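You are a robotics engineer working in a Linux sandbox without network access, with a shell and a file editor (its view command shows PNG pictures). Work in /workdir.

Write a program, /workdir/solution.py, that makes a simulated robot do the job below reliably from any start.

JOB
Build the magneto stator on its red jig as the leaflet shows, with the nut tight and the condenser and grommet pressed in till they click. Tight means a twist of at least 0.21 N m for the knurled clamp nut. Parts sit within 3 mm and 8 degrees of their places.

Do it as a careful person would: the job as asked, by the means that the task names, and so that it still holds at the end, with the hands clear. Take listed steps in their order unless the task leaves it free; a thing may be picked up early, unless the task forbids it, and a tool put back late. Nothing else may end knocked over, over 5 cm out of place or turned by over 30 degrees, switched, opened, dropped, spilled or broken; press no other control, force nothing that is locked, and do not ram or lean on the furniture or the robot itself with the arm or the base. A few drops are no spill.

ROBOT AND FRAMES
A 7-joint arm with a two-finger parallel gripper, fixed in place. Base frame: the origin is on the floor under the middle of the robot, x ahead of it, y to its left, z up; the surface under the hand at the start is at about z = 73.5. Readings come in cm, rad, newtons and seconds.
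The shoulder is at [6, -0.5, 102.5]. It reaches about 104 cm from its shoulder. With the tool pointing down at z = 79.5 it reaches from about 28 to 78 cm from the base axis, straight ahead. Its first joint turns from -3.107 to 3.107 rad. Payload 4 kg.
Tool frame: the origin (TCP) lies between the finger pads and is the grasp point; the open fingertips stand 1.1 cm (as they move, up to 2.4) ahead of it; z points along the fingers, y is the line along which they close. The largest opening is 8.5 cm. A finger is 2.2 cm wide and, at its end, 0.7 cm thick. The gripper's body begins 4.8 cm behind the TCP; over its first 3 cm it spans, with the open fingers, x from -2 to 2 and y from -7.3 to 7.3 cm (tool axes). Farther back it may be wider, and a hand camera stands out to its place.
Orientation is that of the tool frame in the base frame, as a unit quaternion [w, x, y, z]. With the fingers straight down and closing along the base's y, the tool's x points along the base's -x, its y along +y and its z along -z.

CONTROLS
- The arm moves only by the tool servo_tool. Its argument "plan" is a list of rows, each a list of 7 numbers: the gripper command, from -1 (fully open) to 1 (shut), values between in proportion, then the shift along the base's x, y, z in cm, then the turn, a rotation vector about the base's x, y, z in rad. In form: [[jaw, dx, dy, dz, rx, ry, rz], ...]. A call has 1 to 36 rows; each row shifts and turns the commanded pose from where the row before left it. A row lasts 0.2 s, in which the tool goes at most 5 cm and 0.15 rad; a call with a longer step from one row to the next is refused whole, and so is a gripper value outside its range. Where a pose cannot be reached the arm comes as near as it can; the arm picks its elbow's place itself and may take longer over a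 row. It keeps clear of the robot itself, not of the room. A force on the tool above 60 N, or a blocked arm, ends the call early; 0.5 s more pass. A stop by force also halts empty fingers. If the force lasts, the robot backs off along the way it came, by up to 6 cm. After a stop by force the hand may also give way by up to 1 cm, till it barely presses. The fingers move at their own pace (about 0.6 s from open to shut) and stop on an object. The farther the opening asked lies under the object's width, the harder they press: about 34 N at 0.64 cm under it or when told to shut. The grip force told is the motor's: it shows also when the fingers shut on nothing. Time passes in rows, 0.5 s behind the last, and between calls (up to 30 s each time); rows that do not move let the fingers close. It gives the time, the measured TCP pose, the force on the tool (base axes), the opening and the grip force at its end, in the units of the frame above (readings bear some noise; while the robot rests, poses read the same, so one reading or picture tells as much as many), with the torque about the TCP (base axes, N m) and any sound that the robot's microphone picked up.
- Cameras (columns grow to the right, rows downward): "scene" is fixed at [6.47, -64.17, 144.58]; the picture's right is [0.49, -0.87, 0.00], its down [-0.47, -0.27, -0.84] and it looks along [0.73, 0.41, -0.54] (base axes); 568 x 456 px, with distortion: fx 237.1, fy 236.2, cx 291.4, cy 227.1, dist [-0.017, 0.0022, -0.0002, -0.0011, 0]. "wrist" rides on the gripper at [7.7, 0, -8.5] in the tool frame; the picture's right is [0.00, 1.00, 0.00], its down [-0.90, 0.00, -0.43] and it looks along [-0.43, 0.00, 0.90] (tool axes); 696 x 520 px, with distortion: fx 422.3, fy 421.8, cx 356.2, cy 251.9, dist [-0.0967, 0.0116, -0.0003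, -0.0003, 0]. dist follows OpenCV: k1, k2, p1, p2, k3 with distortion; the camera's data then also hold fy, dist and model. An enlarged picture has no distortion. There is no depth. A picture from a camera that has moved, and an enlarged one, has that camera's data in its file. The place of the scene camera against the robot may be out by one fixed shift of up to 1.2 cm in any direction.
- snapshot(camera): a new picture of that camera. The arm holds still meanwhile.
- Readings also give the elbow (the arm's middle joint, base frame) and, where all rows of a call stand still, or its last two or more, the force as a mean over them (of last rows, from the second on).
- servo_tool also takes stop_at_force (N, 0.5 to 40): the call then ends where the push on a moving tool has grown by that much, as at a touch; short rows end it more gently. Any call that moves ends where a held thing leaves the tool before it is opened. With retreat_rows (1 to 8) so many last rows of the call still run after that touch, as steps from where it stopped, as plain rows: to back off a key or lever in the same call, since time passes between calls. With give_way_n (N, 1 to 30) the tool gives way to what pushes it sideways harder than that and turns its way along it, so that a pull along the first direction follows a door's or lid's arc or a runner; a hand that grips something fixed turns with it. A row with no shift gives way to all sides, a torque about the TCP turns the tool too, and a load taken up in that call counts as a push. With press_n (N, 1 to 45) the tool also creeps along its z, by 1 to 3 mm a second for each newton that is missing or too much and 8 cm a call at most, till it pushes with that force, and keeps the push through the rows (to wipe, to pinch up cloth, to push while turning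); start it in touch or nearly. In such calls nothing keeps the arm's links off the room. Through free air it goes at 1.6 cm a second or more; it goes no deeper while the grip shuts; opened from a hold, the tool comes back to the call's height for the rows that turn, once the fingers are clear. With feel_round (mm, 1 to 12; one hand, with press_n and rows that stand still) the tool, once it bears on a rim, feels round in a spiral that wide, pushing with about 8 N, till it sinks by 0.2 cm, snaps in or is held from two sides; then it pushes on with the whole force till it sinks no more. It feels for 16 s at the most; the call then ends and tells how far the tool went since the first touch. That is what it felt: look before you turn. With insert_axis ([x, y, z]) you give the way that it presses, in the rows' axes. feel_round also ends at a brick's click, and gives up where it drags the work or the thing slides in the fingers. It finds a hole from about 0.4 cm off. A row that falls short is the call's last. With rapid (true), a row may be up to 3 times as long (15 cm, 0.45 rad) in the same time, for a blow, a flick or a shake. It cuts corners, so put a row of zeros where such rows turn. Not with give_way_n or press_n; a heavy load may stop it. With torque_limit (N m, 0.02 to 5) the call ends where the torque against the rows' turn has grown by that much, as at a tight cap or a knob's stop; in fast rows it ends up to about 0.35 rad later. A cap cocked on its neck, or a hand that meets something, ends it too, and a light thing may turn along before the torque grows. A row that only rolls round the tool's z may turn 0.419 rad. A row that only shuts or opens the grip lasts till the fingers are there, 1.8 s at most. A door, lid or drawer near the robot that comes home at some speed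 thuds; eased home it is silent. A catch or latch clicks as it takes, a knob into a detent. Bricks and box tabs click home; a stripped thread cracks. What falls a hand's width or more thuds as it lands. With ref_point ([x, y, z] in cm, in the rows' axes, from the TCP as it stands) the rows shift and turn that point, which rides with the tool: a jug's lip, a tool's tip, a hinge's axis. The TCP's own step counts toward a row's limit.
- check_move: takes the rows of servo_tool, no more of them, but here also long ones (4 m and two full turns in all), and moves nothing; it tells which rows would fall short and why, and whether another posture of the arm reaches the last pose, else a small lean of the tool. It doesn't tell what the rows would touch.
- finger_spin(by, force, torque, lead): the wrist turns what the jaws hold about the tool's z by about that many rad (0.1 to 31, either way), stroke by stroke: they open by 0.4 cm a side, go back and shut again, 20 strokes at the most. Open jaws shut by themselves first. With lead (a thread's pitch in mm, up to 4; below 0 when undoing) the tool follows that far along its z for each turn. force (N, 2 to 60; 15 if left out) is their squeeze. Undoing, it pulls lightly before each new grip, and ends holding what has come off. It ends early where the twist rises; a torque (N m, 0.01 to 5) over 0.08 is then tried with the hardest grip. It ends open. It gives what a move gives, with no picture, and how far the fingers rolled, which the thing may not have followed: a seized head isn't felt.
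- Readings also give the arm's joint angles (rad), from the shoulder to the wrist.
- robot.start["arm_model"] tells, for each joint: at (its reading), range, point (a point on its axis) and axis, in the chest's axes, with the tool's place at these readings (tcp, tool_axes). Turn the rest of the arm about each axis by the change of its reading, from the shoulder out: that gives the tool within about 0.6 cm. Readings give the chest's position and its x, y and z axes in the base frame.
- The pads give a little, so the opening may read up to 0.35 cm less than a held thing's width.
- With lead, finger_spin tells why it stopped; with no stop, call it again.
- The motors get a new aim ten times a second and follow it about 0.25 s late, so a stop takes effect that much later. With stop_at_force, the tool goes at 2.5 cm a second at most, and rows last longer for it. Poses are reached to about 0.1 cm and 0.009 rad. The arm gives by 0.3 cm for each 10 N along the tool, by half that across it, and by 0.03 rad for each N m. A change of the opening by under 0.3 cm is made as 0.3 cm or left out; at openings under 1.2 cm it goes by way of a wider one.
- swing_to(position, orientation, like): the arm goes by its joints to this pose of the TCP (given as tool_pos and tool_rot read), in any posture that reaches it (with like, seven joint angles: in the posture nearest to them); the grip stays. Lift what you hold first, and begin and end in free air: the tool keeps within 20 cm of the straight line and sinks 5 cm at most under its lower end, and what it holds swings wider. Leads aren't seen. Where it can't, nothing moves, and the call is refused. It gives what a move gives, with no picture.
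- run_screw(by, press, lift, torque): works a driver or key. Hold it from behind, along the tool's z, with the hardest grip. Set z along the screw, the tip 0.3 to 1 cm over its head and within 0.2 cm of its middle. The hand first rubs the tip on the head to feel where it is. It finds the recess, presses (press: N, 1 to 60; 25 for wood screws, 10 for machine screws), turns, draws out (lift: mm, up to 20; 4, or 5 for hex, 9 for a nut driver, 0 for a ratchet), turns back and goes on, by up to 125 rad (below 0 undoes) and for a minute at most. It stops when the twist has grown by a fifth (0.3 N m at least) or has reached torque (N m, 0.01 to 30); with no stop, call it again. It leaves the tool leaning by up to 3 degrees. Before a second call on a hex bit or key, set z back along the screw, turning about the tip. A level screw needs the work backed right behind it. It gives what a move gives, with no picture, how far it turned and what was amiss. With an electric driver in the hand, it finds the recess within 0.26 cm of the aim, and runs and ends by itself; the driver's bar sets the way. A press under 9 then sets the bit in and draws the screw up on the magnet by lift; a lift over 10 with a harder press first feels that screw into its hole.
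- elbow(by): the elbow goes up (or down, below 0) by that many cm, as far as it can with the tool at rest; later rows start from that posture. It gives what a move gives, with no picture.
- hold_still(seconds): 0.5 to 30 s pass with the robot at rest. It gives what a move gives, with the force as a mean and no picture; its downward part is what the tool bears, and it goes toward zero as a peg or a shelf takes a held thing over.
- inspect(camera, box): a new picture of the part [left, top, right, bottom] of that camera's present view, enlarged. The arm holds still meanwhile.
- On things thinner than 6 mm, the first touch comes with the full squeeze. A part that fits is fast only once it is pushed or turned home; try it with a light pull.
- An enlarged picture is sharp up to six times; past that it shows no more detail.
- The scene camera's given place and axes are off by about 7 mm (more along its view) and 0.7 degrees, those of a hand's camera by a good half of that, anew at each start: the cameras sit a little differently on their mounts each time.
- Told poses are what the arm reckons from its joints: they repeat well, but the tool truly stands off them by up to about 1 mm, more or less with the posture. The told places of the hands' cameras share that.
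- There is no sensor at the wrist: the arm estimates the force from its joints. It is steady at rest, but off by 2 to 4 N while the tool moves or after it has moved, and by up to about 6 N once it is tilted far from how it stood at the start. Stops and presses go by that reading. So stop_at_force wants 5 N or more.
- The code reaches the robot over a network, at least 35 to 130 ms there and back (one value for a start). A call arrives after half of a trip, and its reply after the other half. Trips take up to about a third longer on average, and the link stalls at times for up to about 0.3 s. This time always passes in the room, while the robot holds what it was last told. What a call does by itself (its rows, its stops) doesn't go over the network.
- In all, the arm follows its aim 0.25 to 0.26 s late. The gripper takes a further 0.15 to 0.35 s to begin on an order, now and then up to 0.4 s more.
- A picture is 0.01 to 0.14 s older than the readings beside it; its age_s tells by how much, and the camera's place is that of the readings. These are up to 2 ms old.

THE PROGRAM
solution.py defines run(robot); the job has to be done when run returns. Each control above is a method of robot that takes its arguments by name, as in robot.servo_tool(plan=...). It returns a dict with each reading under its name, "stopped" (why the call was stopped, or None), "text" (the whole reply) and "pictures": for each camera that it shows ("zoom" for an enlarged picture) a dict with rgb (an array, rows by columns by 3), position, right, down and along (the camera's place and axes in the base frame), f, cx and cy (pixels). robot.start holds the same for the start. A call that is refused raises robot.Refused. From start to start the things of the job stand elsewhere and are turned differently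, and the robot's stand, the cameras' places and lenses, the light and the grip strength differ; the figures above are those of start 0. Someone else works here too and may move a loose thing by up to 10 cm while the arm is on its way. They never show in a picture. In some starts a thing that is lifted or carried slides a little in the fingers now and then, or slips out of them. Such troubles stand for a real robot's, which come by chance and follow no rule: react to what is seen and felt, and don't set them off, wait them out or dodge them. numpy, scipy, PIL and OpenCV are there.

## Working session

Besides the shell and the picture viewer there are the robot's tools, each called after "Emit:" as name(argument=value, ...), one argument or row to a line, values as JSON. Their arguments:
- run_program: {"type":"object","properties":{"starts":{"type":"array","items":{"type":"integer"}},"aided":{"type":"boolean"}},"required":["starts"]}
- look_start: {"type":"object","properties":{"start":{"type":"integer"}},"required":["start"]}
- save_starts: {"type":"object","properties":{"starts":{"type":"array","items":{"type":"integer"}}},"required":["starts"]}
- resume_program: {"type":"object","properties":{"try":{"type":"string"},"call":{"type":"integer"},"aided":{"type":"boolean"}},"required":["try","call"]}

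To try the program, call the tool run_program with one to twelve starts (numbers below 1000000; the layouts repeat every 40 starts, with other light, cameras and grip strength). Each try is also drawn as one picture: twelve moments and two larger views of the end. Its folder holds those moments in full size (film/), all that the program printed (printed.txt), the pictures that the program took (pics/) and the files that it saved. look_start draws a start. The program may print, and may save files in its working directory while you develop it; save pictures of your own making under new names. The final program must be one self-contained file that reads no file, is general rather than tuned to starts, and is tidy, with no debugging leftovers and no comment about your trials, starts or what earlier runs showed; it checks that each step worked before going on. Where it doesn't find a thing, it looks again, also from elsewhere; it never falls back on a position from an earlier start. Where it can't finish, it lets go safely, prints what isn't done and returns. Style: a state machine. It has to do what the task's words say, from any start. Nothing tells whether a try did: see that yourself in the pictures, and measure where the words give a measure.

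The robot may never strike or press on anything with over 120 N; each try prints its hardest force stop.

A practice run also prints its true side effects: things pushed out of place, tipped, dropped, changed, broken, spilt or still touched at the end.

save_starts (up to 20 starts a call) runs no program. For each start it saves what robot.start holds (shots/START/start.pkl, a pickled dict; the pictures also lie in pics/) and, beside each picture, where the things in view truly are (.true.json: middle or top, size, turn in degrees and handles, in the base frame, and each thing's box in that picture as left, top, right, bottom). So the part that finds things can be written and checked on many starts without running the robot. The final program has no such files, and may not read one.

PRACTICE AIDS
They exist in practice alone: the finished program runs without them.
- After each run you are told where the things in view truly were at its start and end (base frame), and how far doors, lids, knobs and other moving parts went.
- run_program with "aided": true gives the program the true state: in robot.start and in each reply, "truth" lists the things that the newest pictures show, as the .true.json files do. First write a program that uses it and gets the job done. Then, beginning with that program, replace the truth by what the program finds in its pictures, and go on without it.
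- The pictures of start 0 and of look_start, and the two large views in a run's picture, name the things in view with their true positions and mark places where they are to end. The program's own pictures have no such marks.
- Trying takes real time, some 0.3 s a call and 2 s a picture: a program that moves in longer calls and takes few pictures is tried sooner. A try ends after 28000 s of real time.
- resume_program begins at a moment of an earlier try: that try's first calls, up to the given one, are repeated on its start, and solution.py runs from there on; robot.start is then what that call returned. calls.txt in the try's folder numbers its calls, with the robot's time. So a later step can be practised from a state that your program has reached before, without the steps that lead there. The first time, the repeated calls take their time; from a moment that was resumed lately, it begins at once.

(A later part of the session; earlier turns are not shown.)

```bash
cd /workdir && cat src/50_find.py
```

```text
# ---------------------------------------------------------------- finding loose parts

# A colour is (warmth, tint, light): log ratios red to blue, green to both, and brightness, each
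# counted from the board's. Each stuff has a line through the colours it takes on in light and
# shade, and a spread round that line.
COLOURS = {
    'board': ([(0, 0, 0.25), (0, 0, -0.1), (-0.02, 0, -0.45), (0, 0, -0.9)], (0.045, 0.016, 0.15)),
    'table': ([(-0.76, -0.04, 0.05), (-0.74, -0.04, -0.35), (-0.68, -0.03, -0.9)], (0.055, 0.02, 0.15)),
    'beech': ([(0.1, -0.07, 0.05), (0.2, -0.07, -0.4), (0.35, -0.06, -1.0)], (0.1, 0.03, 0.2)),
    'alu': ([(-0.46, -0.05, 0.65), (-0.46, -0.05, 0.25), (-0.35, -0.04, 0)], (0.05, 0.02, 0.15)),
    'iron': ([(-0.5, -0.06, 0.2), (-0.5, -0.06, -0.3), (-0.3, -0.04, -0.9)], (0.07, 0.02, 0.2)),
    'steel': ([(-0.45, -0.05, 0.8), (-0.45, -0.05, 0.2), (-0.38, -0.04, -0.6)], (0.12, 0.025, 0.2)),
    'white': ([(-0.42, -0.04, 0.7), (-0.38, -0.04, 0.4), (-0.32, -0.03, -0.1)], (0.09, 0.025, 0.15)),
    'black': ([(-0.45, -0.05, -0.5), (-0.42, -0.05, -1.0), (-0.35, -0.05, -1.7)], (0.16, 0.035, 0.2)),
    'red': ([(0.25, -0.3, 0), (0.45, -0.35, -0.5), (0.5, -0.35, -1.1)], (0.2, 0.08, 0.25)),
    'copper': ([(0.1, -0.11, 0.2), (0.6, -0.15, -0.4), (0.6, -0.14, -1.2)], (0.3, 0.04, 0.25)),
    'blue': ([(-1.35, -0.1, 0.1), (-1.45, -0.11, -0.3), (-1.2, -0.11, -1.1)], (0.15, 0.04, 0.2)),
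    'green': ([(-0.62, 0.45, 0.1), (-0.66, 0.57, -0.3), (-0.5, 0.45, -1.1)], (0.1, 0.1, 0.2)),
    'yellow': ([(0.7, 0.32, 0.25), (0.9, 0.38, -0.1), (1.15, 0.45, -0.9)], (0.2, 0.08, 0.2)),
    'brass': ([(-0.2, 0.1, 0.7), (0.45, 0.2, 0.3), (0.55, 0.2, -0.3), (0.7, 0.25, -1.0)], (0.25, 0.07, 0.25))}
STUFFS = list(COLOURS)
SHADES = [np.arange(-2.0, 1.9, 0.035), np.arange(-0.6, 0.9, 0.022), np.arange(-2.2, 1.1, 0.12)]


def colour_table():
    """Log odds of each stuff, against any odd colour, for each shade."""
    table = []
    for line, spread in COLOURS.values():
        knots = np.linspace(0, len(line) - 1, 10)
        bells = [np.exp(-0.5 * ((axis - np.interp(knots, range(len(line)), values)[:, None]) / s) ** 2) / s
                 for axis, values, s in zip(SHADES, np.transpose(line), spread)]
        table.append(np.log1p(np.einsum('ka,kb,kc->abc', *bells).ravel() / 4).astype(np.float16))
    return np.array(table)


ODDS = colour_table()
PART_ODDS = ODDS[STUFFS.index('alu'):].max(0)


class Evidence:
    """A view's colours, at half size, weighed against the things known to be in it."""

    def __init__(self, view, board_colour):
        self.view = view
        rgb = cv2.GaussianBlur(view.rgb.astype(np.float32), (0, 0), 1.2)[::2, ::2]
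        r, g, b = np.moveaxis(np.log(rgb + 8) - np.log(board_colour + 8), 2, 0)
        colour = np.stack([r - b, g - (r + b) / 2, (r + g + b) / 3], -1)
        colour[rgb.min(2) > 245] = COLOURS['white'][0][0]
        at = [np.round((c - axis[0]) / (axis[1] - axis[0])).astype(int)
              for c, axis in zip(np.moveaxis(colour, 2, 0), SHADES)]
        self.shade = np.ravel_multi_index(at, [len(axis) for axis in SHADES], mode='clip').astype(np.int32)
        self.known = np.maximum(self.odds('board'), self.odds('table'))
        self.open = np.pad(np.ones(np.subtract(self.shade.shape, 2), bool), 1)
        self.dismissed = np.zeros_like(self.open)

    def odds(self, stuff):
        return ODDS[STUFFS.index(stuff)][self.shade].astype(np.float32)

    def outline(self, pts, grow):
        """The pixels covered by the hull of these points, grown by that many cm."""
        mask = np.zeros(self.shade.shape, np.uint8)
        hull = cv2.convexHull(np.clip(self.view.pixels(pts) * 4, -1e5, 1e5).astype(np.int32))
        cv2.fillConvexPoly(mask, hull, 1, shift=3)
        cv2.polylines(mask, [hull], True, 1, int(np.clip(grow * self.view.scale(pts.mean(0)), 1, 40)), shift=3)
        return mask > 0

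    def explain(self, model, pose):
        """Notes that this thing accounts for its pixels."""
        for loft in model.lofts:
            verts = apply(pose, loft.verts.reshape(-1, 3))
            if model is CLUTTER:
                verts[:, 2] = verts[:, 2].min()
            mask = self.outline(verts, 0.2)
            if loft.stuff not in STUFFS or model is FINGER:
                self.open &= ~mask
            elif mask.any():
                odds = self.odds(loft.stuff)
                if model is not FIXTURES:
                    odds = np.maximum(odds, np.maximum(PART_ODDS[self.shade] - 0.3, 2))
                self.known[mask] = np.maximum(self.known, odds)[mask]

    def dismiss(self, blob):
        self.dismissed[(blob[:, 1] // 2).astype(int), (blob[:, 0] // 2).astype(int)] = True

    def gain(self, stuffs, uv):
        """How much better than the known things the numbered stuffs account for those pixels."""
        rows, columns = self.shade.shape
        at = np.clip(uv[..., 1] / 2 + 0.5, 0, rows - 1).astype(np.int32) * columns
        at += np.clip(uv[..., 0] / 2 + 0.5, 0, columns - 1).astype(np.int32)
        odds = ODDS.ravel()[stuffs * ODDS.shape[1] + self.shade.ravel()[at]] - self.known.ravel()[at]
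        return np.clip(odds, -3, 4) * self.open.ravel()[at]

    def blobs(self):
        """The pixels of each patch that the known things don't account for."""
        odd = self.known < np.maximum(PART_ODDS[self.shade] - 0.5, 1.2)
        odd = (odd & self.open & ~self.dismissed).astype(np.uint8)
        size = int(0.13 * self.view.scale(self.view.ground(self.view.size / 2, self.view.eye[2] - 28))) + 1
        odd = cv2.morphologyEx(odd, cv2.MORPH_OPEN, np.ones((size, size)))
        count, label = cv2.connectedComponents(cv2.morphologyEx(odd, cv2.MORPH_CLOSE, np.ones((size, size))))
        return [np.argwhere(label == k)[:, ::-1] * 2.0 for k in range(1, count)]


class Relief:
    """The height of the topmost surface at each place round the jig, in cells of 1 mm."""

    def __init__(self, jig, solids):
        self.corner = jig[:2, 3] - 60
        self.table = jig[2, 3] + TABLE_Z
        self.maps = {0: np.full((1200, 1200), self.table, np.float32)}
        for model, pose in solids:
            for loft in model.lofts:
                self.add(loft, pose)
                if model is FIXTURES and loft is model.lofts[0]:
                    for hole in apply(jig, RACK_HOLES):
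                        cv2.circle(self.maps[0], tuple(map(int, self.cell(hole))), 4, hole[2], -1)

    def cell(self, pts):
        return np.clip((pts[..., :2] - self.corner) * 10 + 0.5, 0, 1199).astype(np.int32)

    def add(self, loft, pose):
        verts = apply(pose, loft.verts.reshape(-1, 3))
        low, high = self.cell(verts).min(0), self.cell(verts).max(0) + 1
        patch = self.maps[0][low[1]:high[1], low[0]:high[0]]
        mask = np.zeros(patch.shape, np.uint8)
        hull = cv2.convexHull((((verts[:, :2] - self.corner) * 10 - low) * 8).astype(np.int32))
        cv2.fillConvexPoly(mask, hull, 1, shift=3)
        x, y = (self.corner[k] + np.arange(low[k], high[k]) / 10 for k in (0, 1))
        top = np.full(patch.shape, verts[:, 2].max())
        for normal in loft.normals @ pose[:3, :3].T:
            if 0.2 < normal[2] < 0.99999:
                plane = (verts @ normal).max() - normal[0] * x - normal[1] * y[:, None]
                top = np.minimum(top, plane / normal[2])
        np.maximum(patch, top * mask, out=patch)

    def at(self, pts, grow=0.0):
        """The greatest height within grow of each point."""
        if grow not in self.maps:
            size = (2 * round(grow * 10) + 1,) * 2
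            shape = cv2.getStructuringElement(cv2.MORPH_ELLIPSE if grow < 1 else cv2.MORPH_RECT, size)
            self.maps[grow] = cv2.dilate(self.maps[0], shape)
        cell = self.cell(pts)
        return self.maps[grow][cell[..., 1], cell[..., 0]]

    def room(self, pts, grow=0.0):
        """How high each set of points keeps above everything."""
        return (pts[..., 2] - self.at(pts, grow)).min(-1)

    def level_round(self, point, radius):
        ring = np.mgrid[-1:1:25j, -1:1:25j].reshape(2, -1).T
        return np.ptp(self.at(point[:2] + ring[norm(ring) <= 1] * radius)) < 0.1


class Finder:
    """Tells which part shows in a patch of some views, and how it lies."""

    def __init__(self, evidence, relief, others):
        self.evidence, self.relief, self.others = evidence, relief, others
        self.views = [e.view for e in evidence]
        self.rng = np.random.default_rng(0)

    def colour_scores(self, model, turns, spots):
        """Sets the model down with each turn at each spot; returns its middles and their scores."""
        pts, normals, areas, lofts = model.skin
        stuffs = np.array([STUFFS.index(loft.stuff) for loft in model.lofts])[lofts]
        back = turns.transpose(0, 2, 1).astype(np.float32)
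        world = (pts - model.middle).astype(np.float32) @ back
        world[..., :2] += spots[:, None]
        middles = np.c_[spots, (self.relief.at(world) - world[..., 2]).max(1)]
        world[..., 2] += middles[:, 2:]
        scores = 0
        for evidence in self.evidence:
            toward = np.einsum('kij,kj->ki', back, unit(evidence.view.eye - middles))
            shown = np.maximum(toward @ normals.T, 0) * areas
            scores = scores + (evidence.gain(stuffs, evidence.view.pixels(world)) * shown).sum(1)
        return middles, scores

    def swarm(self, model, spots, down=None):
        """The pose that suits the colours best: lying with that axis down, or in any way."""
        count = 300 if down is not None else 900
        turns = Rotation.from_rotvec(self.rng.uniform(-PI, PI, (count, 1)) * EZ)
        if down is None:
            turns = Rotation.from_quat(self.rng.standard_normal((count, 4)))
            if model.radius > 4:
                turns = Rotation.from_rotvec(turns.as_rotvec() * (0.1, 0.1, 1.2))
        else:
            turns = turns * Rotation.from_rotvec(turn_between(down, -EZ))
        spots = spots[self.rng.integers(len(spots), size=count)]
        free = EZ if down is not None else np.array([1, 1, 1]) * min(1, 2 / model.radius)
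        for size in (1, 0.7, 0.45, 0.3, 0.18, 0.1, 0):
            middles, scores = self.colour_scores(model, turns.as_matrix(), spots)
            best = np.argsort(-scores)[:int(3 + count * size / 12)]
            pick = np.r_[best, best[self.rng.integers(len(best), size=count // 2)]]
            noise = self.rng.standard_normal((len(pick), 5)) * size
            noise[:len(best)] = 0
            turns = Rotation.from_rotvec(noise[:, :3] * free * 0.4) * turns[pick]
            spots = spots[pick] + noise[:, 3:] * (0.2 + 0.12 * model.radius)
        return frame(middles[best[0]], turns[0].as_rotvec()) @ frame(-model.middle), scores[best[0]]

    def colour_score(self, model, pose):
        """The area, in the mean of the views, times the log odds that the model gains there."""
        stuffs = np.array([STUFFS.index(loft.stuff) for loft in model.lofts])
        middle, back, total = apply(pose, model.middle), inv(pose), 0
        grid = np.mgrid[-1:1:48j, -1:1:48j].reshape(2, -1).T * model.radius * 1.15
        for evidence in self.evidence:
            view = evidence.view
            uv = view.pixels(middle) + grid * view.scale(middle)
            depth, lofts = model.cast(apply(back, view.eye), view.rays(uv) @ back[:3, :3].T)
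            met = np.isfinite(depth)
            total += evidence.gain(stuffs[lofts[met]], uv[met]).sum()
        return total * (model.radius * 2.3 / 47) ** 2 / len(self.evidence)

    def turn_plate(self, pose):
        """The plate's pose, turned so that its coloured dots lie on the pictures'."""
        turns = [pose @ rot_z(a) for a in np.arange(0, 2 * PI, 0.03)]
        votes = 0
        for dot in PLATE.model.lofts[-2:]:
            pts = np.array([apply(T, (dot.verts[0, ::4] + dot.middle) / 2) for T in turns])
            for e in self.evidence:
                votes += np.maximum(e.gain(STUFFS.index(dot.stuff), e.view.pixels(pts)), 0).sum(1)
        return turns[np.convolve(np.tile(votes, 3), np.hanning(7), 'same')[len(turns):-len(turns)].argmax()]

    def polish(self, kind, pose):
        """The part drawn onto the edges, with its score and the share of its edges that show."""
        model = kind.model
        fit = Fit(self.views, model, pose, 0.35 * max(1, model.radius / 3), self.others)
        if kind is PLATE:
            fit = Fit(self.views, model, self.turn_plate(fit.pose), 0.4, self.others)
        part = Part(kind, fit.pose)
        floating = abs(self.relief.room(apply(fit.pose, model.skin[0])))
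        askew = norm(turn_between(-fit.pose[2, :3], kind.rest_near(-fit.pose[2, :3])[0]))
        level = self.relief.level_round(part.middle, model.radius)
        part.support = fit.support
        part.score = self.colour_score(model, fit.pose) + fit.seen * (fit.support - 0.45) / len(self.views)
        part.score -= min(askew / 0.15, 1) * (2 if level else 0.7) + np.clip(5 * floating - 1, 0, 2)
        return part

    def lay_flat(self, part):
        """Sets a part that lies nearly flat squarely on its surface, if its edges bear that out."""
        model = part.kind.model
        down = part.pose[:3, :3] @ part.kind.rest_near(-part.pose[2, :3])[0]
        if norm(turn_between(down, -EZ)) < 0.14 / max(1, model.radius / 2):
            pose = turned(part.pose, turn_between(down, -EZ), part.middle)
            low = apply(pose, model.corners)
            low = low[low[:, 2] < low[:, 2].min() + 0.02]
            drop = np.percentile(low[:, 2] - self.relief.at(low), 20)
            pose = moved(pose, -EZ * drop * (abs(drop) < 0.5))
            held = trust(pose, frame(part.middle), (0.15, 0.15, 0.005), (0.001, 0.001, 0.05))
            fit = Fit(self.views, model, pose, 0.25, self.others, held)
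            if fit.support > part.support - 0.25:
                part.pose = fit.pose

    def suspects(self, evidence, blob, area):
        """The kinds whose colours and size would suit a good part of the patch."""
        odds = ODDS[:, evidence.shade[(blob[:, 1] // 2).astype(int), (blob[:, 0] // 2).astype(int)]]
        likely = (odds > 1.5) & (odds > odds.max(0) - 2.5)
        shares = [likely[STUFFS.index(kind.body.stuff)].mean() for kind in KINDS]
        return [kind for kind, share in zip(KINDS, shares)
                if share > 0.06 and share * area > (0.3 if kind.is_wide else 0.08) * kind.model.radius ** 2]

    def identify(self, evidence, blob):
        """Readings of the part that shows in this patch of one of the views, the best first."""
        view = evidence.view
        uv = blob[self.rng.integers(len(blob), size=200)]
        uv += (blob.mean(0) - uv) * self.rng.random((200, 1))
        under = self.relief.at(view.ground(uv, self.relief.table + 1.5))
        spots = view.ground(uv, under[:, None] + self.rng.uniform(0.3, 1.4, (200, 1)))
        area = len(blob) * (2 / view.scale(spots.mean(0))) ** 2
        free = [None] * (1 if self.relief.level_round(spots.mean(0), 2.5) else 2)
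        guesses = [(kind, *self.swarm(kind.model, spots[:, :2], down))
                   for kind in self.suspects(evidence, blob, area)
                   for down in [axis for axis, _ in kind.rests] + free]
        guesses.sort(key=lambda guess: -guess[2])
        parts = [self.polish(kind, pose) for kind, pose, score in guesses[:7] if score > 0.5 * guesses[0][2]]
        best = max(parts, key=lambda part: part.score, default=None)
        if best and best.kind in (PEG, TERMINAL, PICKUP, GROMMET, CONDENSER):
            for turn in HALF_TURNS[:1 if best.kind.is_round else 2]:
                parts.append(self.polish(best.kind, best.pose @ turned(np.eye(4), turn, best.kind.body.middle)))
        return sorted(parts, key=lambda part: -part.score)


class Bench:
    """What is known of the bench: the fixed things, the seats and the loose parts."""

    def __init__(self, jig, views):
        self.jig = Part(Kind('jig', JIG, [], []), jig)
        self.seats, self.loose, self.lumps = leaflet_steps(self.jig), [], []
        self.leaflet = jig @ shift(19, -1, TABLE_Z)
        pts = apply(jig, [(x, y, BOARD_Z) for x in range(-10, 14) for y in range(-10, 11)
                          if max(abs(x), abs(y)) > 7])
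        self.colour = np.median(np.vstack([
            sample(v.rgb, v.pixels(pts)[None])[0][v.clear(pts, [self.jig.solid, *v.fingers()], 0.3)]
            for v in views]), 0)

    def find_leaflet(self, views):
        held = trust(self.leaflet, self.leaflet, (1, 1.5, 0.01), (0.001, 0.001, 0.03))
        fits = [Fit(views, LEAFLET, self.leaflet @ shift(0, y), 2.0, held=held) for y in (-5, -2.5, 0, 2.5, 5)]
        self.leaflet = max(fits, key=lambda fit: fit.support).pose

    def standing(self, but=None):
        """The (model, pose) pairs of the board and all that is built on it."""
        parts = [self.jig] + [seat for seat in self.seats if seat.filled]
        return [(BOARD, self.jig.pose), (FIXTURES, self.jig.pose)] + [p.solid for p in parts if p is not but]

    def relief(self, but=None):
        """The heights of everything that the hand has to keep clear of."""
        loose = [part.solid for part in self.loose + self.lumps if part is not but]
        relief = Relief(self.jig.pose, self.standing() + loose +
                        [(CLUTTER, self.jig.pose), (LEAFLET_STAND, self.leaflet)])
        if but and but.kind.is_wide:
            for loft in but.kind.model.lofts:
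                if loft is not but.kind.body:
                    relief.add(loft, but.pose)
        return relief

    def study(self, views, point, radius, afresh=True):
        """Finds the loose parts that lie within the radius round the point; returns them."""
        def near(place):
            return norm((place - point)[:2]) < radius

        if afresh:
            self.loose = [part for part in self.loose if not near(part.middle)]
        self.lumps = [lump for lump in self.lumps if not near(lump.middle)]
        known = self.standing()[1:] + [part.solid for part in self.loose]
        evidence = [Evidence(view, self.colour) for view in views]
        for e in evidence:
            for solid in known + [(LEAFLET, self.leaflet), (CLUTTER, self.jig.pose)] + e.view.fingers():
                e.explain(*solid)
        finder, found = Finder(evidence, Relief(self.jig.pose, self.standing()), known), []
        for e in evidence:
            for _ in range(20):
                blobs = [(blob, e.view.ground(blob, self.jig.pose[2, 3] + BOARD_Z + 0.5)) for blob in e.blobs()]
                blobs = [(blob, at) for blob, at in blobs if near(at).mean() > 0.25
                         and len(blob) * (2 / e.view.scale(at.mean(0))) ** 2 > 0.45]
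                if not blobs:
                    break
                blob, at = max(blobs, key=lambda pair: len(pair[0]))
                parts = finder.identify(e, blob)
                if parts:
                    parts[0].rivals, parts[0].views = parts[1:], len(views)
                if parts and parts[0].support > 0.5 and parts[0].score > 2 * parts[0].kind.model.radius ** 2:
                    part = parts[0]
                    finder.lay_flat(part)
                    self.loose = [p for p in self.loose if not part.takes_in(p.middle)] + [part]
                    found.append(part)
                    finder.others = finder.others + [part.solid]
                    for other in evidence:
                        other.explain(*part.solid)
                else:
                    e.dismiss(blob)
                    if parts and parts[0].score > 3:
                        self.lumps.append(parts[0])
        return found
```

```bash
cd /workdir && cat src/60_plan.py src/70_job.py
```

```text
# ---------------------------------------------------------------- planning grips and ways

MOST_TILT, SEAT_TILT = 0.93, 0.2
SPINS = [rot_z(k * PI / 12) for k in range(24)]


class Grip:
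    """The tool's pose in the frame of the part that it holds, with the opening."""

    def __init__(self, kind, at, width):
        self.kind, self.at, self.width = kind, at, width

    def part(self, tool):
        return Part(self.kind, tool @ inv(self.at))


def grips_round(pinch, angle):
    """Tool poses, in a part's frame, that hold two faces from this angle; and how poorly each does."""
    at, width, a, b = pinch
    faces = apply(rot_y(-angle), np.mgrid[-a:a:5j, 0:1, -b:b:9j].reshape(3, -1).T)
    aside, deep = np.meshgrid([0, 0.3, -0.3, 0.6, -0.6, 0.85, -0.85], np.arange(-0.3, 1.45, 0.1))
    aside, deep = aside.reshape(-1, 1), deep.reshape(-1, 1)
    cover = (np.clip((1.1 - abs(faces[:, 0] - aside)) / 0.15, 0, 1) *
             np.clip((deep - faces[:, 2]) / 0.1, 0, 1)).mean(1)
    costs = 3 * (1 - cover) ** 2 + 0.2 * abs(aside[:, 0]) + 0.8 * aside[:, 0] ** 4 + 0.3 * abs(deep[:, 0] - faces[:, 2].max() - 0.2)
    good = np.flatnonzero(cover > 0.22)
    return np.array([at @ rot_y(angle) @ shift(aside[k, 0], 0, deep[k, 0] - tip(width)) for k in good]), costs[good]


class Planner:
    """Chooses grips, places and ways that keep the hand clear of all that is known."""

    def __init__(self, arm, bench, target=None):
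        self.arm, self.bench, self.relief = arm, bench, bench.relief(target)

    def stand_costs(self, tools, width, play, caution=1.0):
        """What it costs to have the hand at each of some poses that lie close together."""
        first = tools[0]
        if not (self.arm.reaches(first) and self.arm.reaches(moved(first, 6 * EZ))):
            return np.full(len(tools), np.inf)
        body = HAND_BODY @ first[:3, :3].T
        body = body[body[:, 2] + first[2, 3] < self.relief.at(body + first[:3, 3], 2.5) + 3]
        pts = finger_points(round(width, 1), play) @ first[:3, :3].T + tools[:, None, :3, 3]
        free = self.relief.room(pts, 0.1) > 0.1
        if len(body):
            free &= self.relief.room(body + tools[:, None, :3, 3], 0.9) > 0.6
        cramped = sum(self.relief.room(pts, grow) < high for grow, high in ((0.1, 0.18), (0.2, 0.1), (0.4, 0.1)))
        return np.where(free, 0.35 * caution * cramped, np.inf)

    def seat_poses(self, seat, grip):
        """The poses in which a part that is held so may go into its seat."""
        turns = [spin @ same for spin in (SPINS if seat.kind.is_round else SPINS[:1]) for same in seat.kind.same]
        most = 0.03 if seat.kind is NUT else 0.4 if seat.kind.is_wide else SEAT_TILT
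        return [pose for pose in (seat.pose @ T for T in turns) if tilt_of(pose @ grip) < most]

    def seat_costs(self, seat, pose, grips, width, play=0.3):
        tools = moved(pose, -seat.way * seat.spare) @ grips
        costs = self.stand_costs(tools, width, play, 0.4) + 4 * tilt_of(tools[0])
        if seat.kind is NUT:
            costs += np.where(norm((tools[:, :3, 3] - seat.middle)[:, :2]) > 0.15, np.inf, 0)
        if seat.kind in COILS:
            costs += 0 if abs(tools[0, :3, 1] @ seat.way) < 0.3 else np.inf
        return costs + 0.3 * self.arm.awkward(tools[0])

    def rests(self, kind, grips, width):
        """For each way of setting the part down from these grips: its turn, the flips left, drops and costs."""
        tool = grips[0, :3, :3]
        across = np.cross(tool[:, 1], EZ if abs(tool[2, 1]) < 0.7 else EX)
        for down in unit(np.array([across, -across, np.cross(across, tool[:, 1]), np.cross(tool[:, 1], across)])):
            axis, flips = kind.rest_near(down)
            if axis @ down > 0.95 and np.arccos(min(axis @ tool[:, 2], 1)) < MOST_TILT:
                floor = (kind.model.corners @ axis).max() - grips[:, :3, 3] @ axis
                drops = np.maximum((finger_points(round(width, 1), 0.4) @ (axis @ tool)).max() + 0.1 - floor, 0)
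                fits = drops < (0.01 if flips == 0 and kind in (PEG, GROMMET, CONDENSER) else 0.9)
                fits &= (HAND_BODY @ (axis @ tool)).max() + 0.7 < floor + drops
                costs = 4 + 5 * flips + 2.5 * drops + (1 - axis @ tool[:, 2])
                yield frame(turn=turn_between(axis, -EZ)), flips, drops, np.where(fits, costs, np.inf)

    def use_costs(self, seat, kind, grips, width):
        """What each grip costs once the part is up: in its seat, or else set down on the way there."""
        costs = [np.full(len(grips), np.inf)] + [rest[3] for rest in self.rests(kind, grips, width)]
        if seat:
            costs += [self.seat_costs(seat, pose, grips, width) for pose in self.seat_poses(seat, grips[0])]
        return np.min(costs, 0)

    def pick(self, part, seat, shunned=(), least=np.inf):
        """The best grip on the part, if one costs under least, and the play to give the fingers."""
        kind, options, tables = part.kind, [], {}
        level = np.arctan2(part.pose[2, 1], part.pose[2, 0])
        for n, (at, width, _, _) in enumerate(kind.pinches):
            for spin in SPINS if kind.is_round or kind.is_wide else SPINS[::12]:
                spin = rot_z(level * kind.is_round) @ spin
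                spin = spin if kind.is_round or kind.is_wide else at @ spin @ inv(at)
                slope = abs((part.pose @ spin @ at)[2, 1])
                for angle in np.arange(72 if slope < 0.5 else 0):
                    tool = part.pose @ spin @ at @ rot_y(angle * PI / 36)
                    if tilt_of(tool) < MOST_TILT and self.arm.reaches(moved(tool, -2 * tool[:3, 2])):
                        cost = slope + 0.5 * tilt_of(tool) + 0.08 * self.arm.effort(tool)
                        cost += 2 * sum(gap(tool, T)[1] < 0.4 for T in shunned if gap(tool, T)[0] < 4)
                        options.append((cost + 0.3 * self.arm.awkward(tool), n, angle, spin))
        best = None
        for cost, n, angle, spin in sorted(options, key=lambda option: option[0]):
            if cost > least:
                break
            width, key = kind.pinches[n][1], (n, angle, kind.is_round or spin.tobytes())
            if (n, angle) not in tables:
                tables[n, angle] = grips_round(kind.pinches[n], angle * PI / 36)
            grips, costs = tables[n, angle]
            if key not in tables:
                tables[key] = self.use_costs(seat, kind, spin @ grips, width)
            costs = cost + costs + tables[key]
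            grips, costs = spin @ grips[costs < least], costs[costs < least]
            for play, extra in ((0.55, 0), (0.25, 0.7)) if len(grips) else ():
                total = costs + extra + self.stand_costs(part.pose @ grips, width, play)
                if total.min() < least:
                    best, least = (Grip(kind, grips[total.argmin()], width), play), total.min()
        return best

    def seat_pose(self, seat, grip):
        """The pose in which the held part is to go into its seat, or None."""
        options = [(self.seat_costs(seat, pose, grip.at[None], grip.width)[0] +
                    0.08 * self.arm.effort(pose @ grip.at), pose) for pose in self.seat_poses(seat, grip.at)]
        cost, pose = min(options, key=lambda option: option[0], default=(np.inf, None))
        return pose if cost < np.inf else None

    def rest_pose(self, grip, seat):
        """A pose in which to let the held part go, such that it can be taken on from there, and its drop."""
        kind, here = grip.kind, self.arm.pose[:3, 3]
        spots = apply(self.bench.jig.pose, np.mgrid[-24:13:2, -28:29:2, 0:1].reshape(3, -1).T)
        spots[:, 2] = self.relief.at(spots)
        costs = 0.02 * norm(spots - here) + 0.08 * abs(norm((spots - self.arm.shoulder)[:, :2]) - 54)
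        costs += sum(self.relief.at(spots, grow) > spots[:, 2] + 0.1 for grow in (4, 7))
        spots = [spots[k] for k in np.argsort(costs) if spots[k, 2] < self.relief.table + 1.1
                 and self.relief.level_round(spots[k], kind.model.radius + 2)]
        found = []
        for turn, flips, drops, _ in sorted(self.rests(kind, grip.at[None], grip.width), key=lambda r: r[3][0]):
            lying = turn @ frame(-kind.model.middle)
            lying = moved(lying, EZ * (drops[0] - apply(lying, kind.model.corners)[:, 2].min()))
            for spot in spots[:90:2]:
                poses = [moved(spin @ lying, spot) for spin in SPINS]
                outward = unit((spot - self.arm.shoulder)[:2])
                costs = [self.stand_costs(T[None], grip.width, 0.45)[0] + 0.1 * self.arm.effort(T) +
                         0.3 * self.arm.awkward(T) - abs(T[:2, 1] @ outward) * tilt_of(T) + abs(pose[:2, 2] @ outward)
                         for pose, T in ((pose, pose @ grip.at) for pose in poses)]
                if min(costs) < np.inf:
                    found.append((poses[np.argmin(costs)], drops[0]))
                    down = Part(kind, moved(found[-1][0], -EZ * drops[0]))
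                    if not seat or self.pick(down, seat, least=3.5 + 5 * flips + (flips > 0)):
                        return found[-1]
                    if len(found) > 8:
                        break
        return found[0] if found else None

    def clear(self, poses, load, width):
        """Whether hand and load keep well clear all along these poses."""
        pts = np.vstack([HAND_BODY, finger_points(round(width, 1), 0.3)[::3], load])
        return all(self.relief.room(apply(T, pts), 2.5) > 0.9 for T in poses)

    def route(self, goal, load=np.zeros((0, 3))):
        """Poses that lead up, across and down to the goal, clear of everything; or None."""
        start, roll = self.arm.pose, self.arm.roll
        middle = (start[:3, 3] + goal[:3, 3]) / 2
        inward = unit((self.arm.shoulder - middle) * (1, 1, 0))
        width = max(self.arm.width, self.arm.asked)
        for back in (None, 4, 12):
            for z in max(start[2, 3], goal[2, 3]) + np.array([0, 2, 4, 6.5, 10, 14, 19]):
                stops = [moved(T, EZ * (z - T[2, 3])) for T in (start, goal)]
                if back:
                    yaw = yaw_and_lean(self.arm.between(start, roll, goal)[0](0.5))[0]
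                    stops.insert(1, upright(np.r_[(middle + back * inward)[:2], z], yaw))
                across = self.arm.path(stops[1:], (stops[0], roll))
                if all(self.arm.passes(T) for T in across) and self.clear([stops[0], *across], load, width):
                    return self.arm.path([T for T, U in zip([*stops, goal], [start, *stops]) if max(gap(T, U)) > 0.005])
        return None

    def outlooks(self, eyes, point, distance):
        """Tool poses from which the point shows, the handiest first."""
        bearing = np.arctan2(*(point - self.arm.shoulder)[1::-1])
        options = []
        for yaw in bearing + 0.3 + np.arange(12) * PI / 6:
            for slant in (0.3, 0.55, 0.8, 1.0):
                for side in (-0.25, 0, 0.25):
                    T = eyes.viewpoint(point, yaw, distance, slant, side)
                    cost = 0.03 * gap(T, self.arm.pose)[0] + 2 * abs(slant - 0.52) + 0.5 * abs(side)
                    if self.arm.reaches(T):
                        options.append((cost + 0.35 * self.arm.effort(T) + 0.3 * self.arm.awkward(T), T))
        ranked = []
        for cost, T in options:
            way = unit((T @ eyes.mount)[:3, 3] - point)
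            hidden = self.relief.room(point + way * np.arange(2.2, 15, 0.3)[:, None], 0.4) < 0.3
            if self.clear([T], np.zeros((0, 3)), OPEN):
                ranked.append((cost + 3 * hidden, T, way))
        return ranked


# ---------------------------------------------------------------- the job

class GiveUp(Exception):
    """The job can't be finished."""


class Setback(Exception):
    """A step went wrong and has to be tried again."""


def red_patches(view, z):
    """Jig poses for the red patches in a view, with how far each is from the jig's size."""
    r, g, b = np.moveaxis(view.smooth + 4, 2, 0)
    red = ((r > 1.55 * g) & (g < 1.45 * b) & (r > 1.4 * b)).astype(np.uint8)
    count, label = cv2.connectedComponents(cv2.morphologyEx(red, cv2.MORPH_CLOSE, np.ones((5, 5))))
    patches = [np.argwhere(label == k)[:, ::-1] for k in range(1, count)]
    boxes = [cv2.minAreaRect(view.ground(uv, z)[:, :2].astype(np.float32)) for uv in patches if len(uv) > 40]
    return [(norm(np.array(sides) - 12), frame((*middle, z + 1.2), EZ * np.radians(angle)))
            for middle, sides, angle in boxes]


class Job:
    """The state machine: each state is a method that returns the next state."""

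    def __init__(self, robot):
        self.arm = Arm(robot)
        self.eyes = Eyes(self.arm)
        self.rng = np.random.default_rng(0)
        self.bench = self.seat = self.part = self.grip = self.goal = None
        self.tries, self.shunned = Counter(), []

    def run(self):
        state = self.find_jig
        while state:
            try:
                state = state()
            except Setback as setback:
                self.trouble = str(setback)
                state = self.recover

    def attempt(self, what, most):
        """Counts a try; returns how many went before it."""
        self.tries[what] += 1
        if self.tries[what] > most:
            raise GiveUp(f'too many tries at {what}')
        return self.tries[what] - 1

    # ------------------------------------------------------------ moving and looking

    def planner(self, target=None):
        return Planner(self.arm, self.bench, target)

    def held(self):
        return self.grip.part(self.arm.pose)

    def check_hold(self):
        if self.grip and abs(self.arm.width - self.grip.width + 0.1) > 0.45:
            raise Setback('the part has left the fingers')

    def go(self, goal):
        """Travels to the goal, clear of everything."""
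        load = apply(inv(self.grip.at), self.grip.kind.model.skin[0][::4]) if self.grip else np.zeros((0, 3))
        poses = self.planner().route(goal, load)
        if poses is None:
            raise Setback('no free way')
        self.arm.follow(poses)
        self.check_hold()
        if self.arm.stopped or gap(self.arm.pose, goal)[0] > 0.4 or gap(self.arm.pose, goal)[1] > 0.06:
            raise Setback('the arm did not arrive')

    def rise(self, height):
        self.arm.move(moved(self.arm.pose, EZ * height), step=2.5)

    def look(self, point, radius, count=2, distance=24, whim=0.0):
        """Views of the point from several sides; whim makes the choice of sides less regular."""
        self.arm.asked, views, planner = OPEN, [], self.planner()
        for _ in range(count):
            options = planner.outlooks(self.eyes, point, distance)
            costs = [cost + whim * self.rng.random() +
                     sum(12 * max(0.5 - norm(way - unit(v.eye - point)), 0) for v in views)
                     for cost, _, way in options]
            goal = next((options[k][1] for k in np.argsort(costs)[:12] if planner.route(options[k][1])), None)
            if goal is None:
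                raise Setback('no free view')
            self.go(goal)
            views.append(self.eyes.snap(point, radius))
        return views

    def refit_carrier(self, views, carrier, others):
        """Draws the part that carries a seat onto the views."""
        held = trust(carrier.pose, carrier.pose, (0.1, 0.1, 0.015), (0.002, 0.002, 0.015))
        fit = Fit(views, carrier.kind.model, carrier.pose, 0.3, others + self.bench.standing(carrier)[2:], held)
        if fit.seen > 8 * len(views) and fit.support > 0.5:
            carrier.pose = fit.pose
        return fit

    def refit_grip(self, view):
        """Measures how the held part sits in the fingers."""
        view.width, part = self.grip.width, self.grip.part(view.tool)
        model, about = part.kind.model, moved(view.tool, part.middle - view.tool[:3, 3])
        for reach, shifts, turns in ((0.3, (0.12, 0.04, 0.05), (0.02, 0.06 / max(1, model.radius / 2), 0.02)),
                                     (0.9, (0.4, 0.05, 0.4), (0.05, 0.3 / max(1, model.radius / 2), 0.08))):
            fit = Fit([view], model, part.pose, reach, (), trust(part.pose, about, shifts, turns))
            if fit.support > 0.62:
                self.grip.at = inv(fit.pose) @ view.tool
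                return True
        return False

    # ------------------------------------------------------------ getting to know the bench

    def find_jig(self):
        n = self.attempt('finding the jig', 9)
        bearing = (0, -0.6, 0.6)[n % 3] + 0.25 * (n // 3)
        point = np.r_[(self.arm.shoulder + apply(rot_z(bearing), (55 - 5 * (n // 3), 0, 0)))[:2], TABLE_TOP]
        self.arm.move(self.eyes.viewpoint(point, bearing + 0.2, 46, 0.3))
        self.overview = self.eyes.snap()
        miss, self.goal = min(red_patches(self.overview, TABLE_TOP + 2.8), key=lambda p: p[0], default=(9, None))
        return self.calibrate if miss < 3 + n // 3 else self.find_jig

    def calibrate(self):
        jig, arm, eyes, views = self.goal, self.arm, self.eyes, []
        point = jig[:3, 3]
        bearing = np.arctan2(*(point - arm.shoulder)[1::-1])
        for yaw, slant, side in ((0.2, 0.15, -0.24), (0.2, 0.55, 0.24), (1.7, 0.45, 0),
                                 (3.3, 0.15, 0.24), (3.3, 0.4, -0.24)):
            arm.move(eyes.viewpoint(point, bearing + yaw, 25.5, slant, side))
            views.append(eyes.snap(point, 7.5))
        held = trust(jig, jig, 1, (0.01, 0.01, 0.2))
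        poses = [Fit(views, JIG, jig @ rot_z(k * PI / 2), 1.5, held=held).pose for k in range(4)]
        jig = max(poses, key=lambda pose: sum(
            np.log(sample(v.smooth, v.pixels(apply(pose @ TRIANGLE, [[[0, 0, 0]]])))[0, 0, 1] + 20) for v in views))
        arm.move(eyes.viewpoint(apply(jig, (-16, 0, TABLE_Z)), bearing + 1.7, 30, 0.1))
        finger_views = []
        for width in (5.0, 2.0):
            arm.grip(width)
            finger_views.append(eyes.snap(apply(arm.pose, (0, 0, 0.5)), 3.0))
        jig = eyes.calibrate(views, finger_views, jig)
        if Fit(views, JIG, jig, 0.05, held=trust(jig, jig, 0.002, 0.0005)).support < 0.75:
            return self.find_jig
        self.bench = Bench(jig, views)
        return self.survey

    def survey(self):
        """Looks over the whole bench, cell by cell."""
        n, bench, seen = self.tries['survey'], self.bench, []
        self.tries['survey'] += 1
        for row, y in enumerate((27, 9, -9, -27)):
            for x in (-15, 1, 17)[::-1 if row % 2 else 1]:
                point = apply(bench.jig.pose, (x, y, BOARD_Z))
                seen.append((self.look(point, 11.5, 1, 36, n)[0], point))
        bench.find_leaflet([self.overview] + [seen[k][0] for k in (2, 3, 8, 9)])
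        bench.loose = []
        for view, point in seen:
            bench.study([view], point, 12.5, afresh=False)
        return self.next_seat

    # ------------------------------------------------------------ getting a part

    def next_seat(self):
        self.seat = next((seat for seat in self.bench.seats if not seat.filled), None)
        self.tries, self.shunned = Counter(survey=1), []
        return self.choose if self.seat else self.finish

    def choose(self):
        """Settles on the loose part to look at next."""
        kind, loose = self.seat.kind, self.bench.loose
        right = [part for part in loose if part.kind is kind]
        if right:
            self.part = max(right, key=lambda part: min(part.score / kind.model.radius ** 2, 5.5) -
                            0.01 * norm(part.middle - self.arm.pose[:3, 3]))
            return self.locate
        wanted = Counter(seat.kind for seat in self.bench.seats if not seat.filled)
        doubtful = [part for part in loose + self.bench.lumps if part.views < 2 and (
            part in self.bench.lumps or any(rival.kind is kind for rival in part.rivals) or
            sum(other.kind is part.kind for other in loose) > wanted[part.kind])]
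        if doubtful:
            self.part = max(doubtful, key=lambda part: (part in loose, any(r.kind is kind for r in part.rivals)))
            return self.locate
        return self.search

    def search(self):
        """Looks for a missing part: round where it was last, then everywhere."""
        n = self.attempt(f'finding the {self.seat.kind.name}', 6)
        if n % 2 or not self.part:
            return self.survey_again
        point = self.part.middle
        self.bench.study(self.look(point, 14, 1, 38, n), point, 15)
        return self.choose

    def survey_again(self):
        self.survey()
        return self.choose

    def locate(self):
        n = self.attempt(f'looking at the {self.seat.kind.name}', 40)
        point, radius = self.part.middle, self.part.kind.model.radius + 3
        views = self.look(point, radius + 0.5, 2, 22 + radius * 0.6, min(n / 4, 2))
        found = [part for part in self.bench.study(views, point, radius - 1) if part.kind is self.seat.kind]
        if not found:
            return self.choose
        self.part = min(found, key=lambda part: norm(part.middle - point))
        return self.pick if norm(self.part.middle - point) < 2 else self.locate

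    def pick(self):
        self.attempt(f'picking up the {self.seat.kind.name}', 16)
        arm, part = self.arm, self.part
        choice = self.planner(part).pick(part, self.seat if part.kind is self.seat.kind else None, self.shunned)
        if not choice:
            raise Setback('no room to grip')
        grip, play = choice
        tool = part.pose @ grip.at
        up = unit(EZ - tool[2, 1] * tool[:3, 1])
        self.shunned.append(tool)
        arm.asked = grip.width + 2 * play
        self.go(moved(tool, 3.2 * up))
        view = self.eyes.snap(part.middle, part.kind.model.radius + 0.8)
        held = trust(part.pose, frame(part.middle), (0.08, 0.08, 0.01), (0.004, 0.004, 0.04))
        fit = Fit([view], part.kind.model, part.pose, 0.3, self.bench.standing()[1:], held)
        if fit.support < 0.5 or Part(part.kind, fit.pose).miss(part.pose)[0] > 0.35:
            self.shunned.pop()
            return self.locate
        part.pose = Part(part.kind, fit.pose).like(part.pose)
        tool = part.pose @ grip.at
        arm.move(moved(tool, 2.2 * up))
        arm.creep(tool, 7, 0.3)
        if gap(arm.pose, tool)[0] > 0.25:
            raise Setback('the fingers met something')
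        if not arm.stopped:
            arm.settle(tool, 0.05, 1)
        off = step_between(tool, arm.pose)
        arm.grip(0)
        grip.at = stepped(grip.at, off * (1, 0, 1, 0, 1, 0))
        self.grip = grip
        self.check_hold()
        self.bench.loose.remove(part)
        self.shunned.pop()
        arm.move(moved(arm.pose, 3 * EZ), step=1.0)
        self.check_hold()
        return self.carry

    def carry(self):
        """Takes the held part over its seat if it can go in as it is held."""
        self.attempt(f'carrying the {self.seat.kind.name}', 20)
        seat = self.seat
        self.goal = self.planner().seat_pose(seat, self.grip) if self.grip.kind is seat.kind else None
        if self.goal is None:
            return self.set_down
        above = EZ * (2.6 if seat.kind in COILS else 1.2) - seat.way * (seat.run + 0.3)
        self.go(moved(self.goal, above) @ self.grip.at)
        return self.align

    def set_down(self):
        """Puts the held part on a free spot, as near to upright as the grip allows."""
        arm, grip = self.arm, self.grip
        rest = self.planner().rest_pose(grip, self.seat if grip.kind is self.seat.kind else None)
        if not rest:
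            raise Setback('no free spot')
        pose, drop = rest
        self.go(moved(pose, 2 * EZ) @ grip.at)
        self.refit_grip(self.eyes.snap(self.held().middle, grip.kind.model.radius + 0.9))
        pose = Part(grip.kind, pose).like(self.held().pose)
        arm.move(moved(pose, 0.6 * EZ) @ grip.at)
        arm.creep(moved(pose, EZ * (0 if drop > 0.1 else -0.3)) @ grip.at, 5, 0.08)
        self.let_go()
        self.rise(4)
        return self.locate

    def let_go(self, play=0.45):
        self.part, width = self.held(), self.grip.width
        self.grip = None
        self.arm.grip(width + 2 * play)

    # ------------------------------------------------------------ building it in

    def align(self):
        """Brings the held part to the mouth of its seat, by views that show them both."""
        arm, seat, grip = self.arm, self.seat, self.grip
        for n in range(4):
            view = self.eyes.snap(self.held().middle - EZ * (n == 0), max(grip.kind.model.radius, 3.2) + 0.5)
            if not self.refit_grip(view):
                return self.set_down
            self.refit_carrier([view], seat.carrier, [grip.part(view.tool).solid])
            self.goal = Part(seat.kind, seat.pose).like(self.held().pose)
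            tool = moved(self.goal, -seat.way * (seat.run + 0.3)) @ grip.at
            off, askew = gap(arm.pose, tool)
            if n == 0 and not np.isfinite(self.planner().seat_costs(seat, self.goal, grip.at[None], grip.width, 0)):
                self.rise(2)
                return self.carry
            if n == 0:
                arm.move(moved(tool, EZ * (arm.pose[2, 3] - tool[2, 3])))
            if arm.creep(tool, 7, 0.4):
                raise Setback('the part met something')
            self.check_hold()
            if off < 0.1 and askew < 0.025:
                break
        return self.insert

    def insert(self):
        arm, seat = self.arm, self.seat
        end = moved(self.goal, seat.way * (0.25 if not seat.spare else -seat.spare)) @ self.grip.at
        arm.creep(end, 7, 0.1)
        self.check_hold()
        if seat.kind is NUT:
            return self.tighten
        if seat.short(self.held()) > seat.spare + 0.3 or seat.kind in (GROMMET, CONDENSER):
            arm.follow([arm.pose] * 2, press_n=25 if seat.kind in (GROMMET, CONDENSER) else 10, feel_round=3,
                       insert_axis=[float(v) for v in seat.way])
            self.check_hold()
        if seat.short(self.held()) > seat.spare + 0.3:
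            arm.move(moved(arm.pose, -seat.way * (seat.run + 0.5 - seat.short(self.held()))), step=0.5)
            self.attempt(f'fitting the {seat.kind.name}', 6)
            self.rise(1)
            return self.carry
        self.let_go(0.3)
        if seat.kind in COILS:
            return self.push_coil
        self.rise(5)
        return self.check

    def push_coil(self):
        """Pushes the coil home with a finger on either side of its pole."""
        arm, seat = self.arm, self.seat
        yaw = np.arctan2(seat.way[1], seat.way[0])
        yaw += PI * (abs(wrap(yaw_and_lean(arm.pose)[0] - yaw)) > PI / 2)
        home = upright(seat.middle - seat.way * 1.85 + EZ * (tip(1.9) - 0.25), yaw)
        arm.move(moved(arm.pose, -seat.way * 2.3), step=1.2)
        arm.asked = 1.9
        arm.move(moved(home, -seat.way * (seat.spare + 0.6)))
        arm.creep(moved(home, seat.way * 0.3), 6, 0.12)
        arm.move(moved(arm.pose, -seat.way * 0.4))
        self.rise(5)
        return self.check

    def tighten(self):
        arm = self.arm
        for _ in range(8):
            arm.call('finger_spin', by=31, force=20, torque=0.35, lead=1.25)
            if 'twist' in arm.text or 'torque' in arm.text.split('time_s')[0]:
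                break
        self.grip = None
        arm.grip(4)
        self.rise(5)
        return self.check

    def check(self):
        """Looks whether the part sits in its seat."""
        seat = self.seat
        views = self.look(seat.middle, max(seat.kind.model.radius, 3.5) + 0.5, 2, 24)
        pose = seat.pose
        self.refit_carrier(views, seat.carrier, [(seat.kind.model, pose)])
        fit = Fit(views, seat.kind.model, seat.pose, 0.5, self.bench.standing()[2:])
        off, askew = Part(seat.kind, fit.pose).miss(seat.pose)
        self.result = off, askew, fit.support, seat.short(Part(seat.kind, fit.pose))
        if fit.support > 0.5 and off < 0.3 and askew < 0.12:
            seat.filled = True
            if seat.kind.is_wide:
                held = trust(pose, pose, (0.05, 0.05, 0.01), (0.002, 0.002, 0.03))
                seat.pose = Fit(views, seat.kind.model, pose, 0.3, self.bench.standing(seat)[2:], held).pose
            return self.next_seat
        raise GiveUp(f'the {seat.kind.name} is not in its place')

    def recover(self):
        self.attempt(f'the {self.seat.kind.name if self.seat else "survey"} ({self.trouble})', 6)
        if self.grip and abs(self.arm.width - self.grip.width + 0.1) > 0.45:
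            self.part, self.grip = self.held(), None
            self.part.pose[2, 3] = self.bench.jig.pose[2, 3] + BOARD_Z
        self.rise(4)
        return self.carry if self.grip else self.choose if self.seat else self.survey

    def finish(self):
        self.rise(5)
        print('The stator is built.')


def run(robot):
    Job(robot).run()
```

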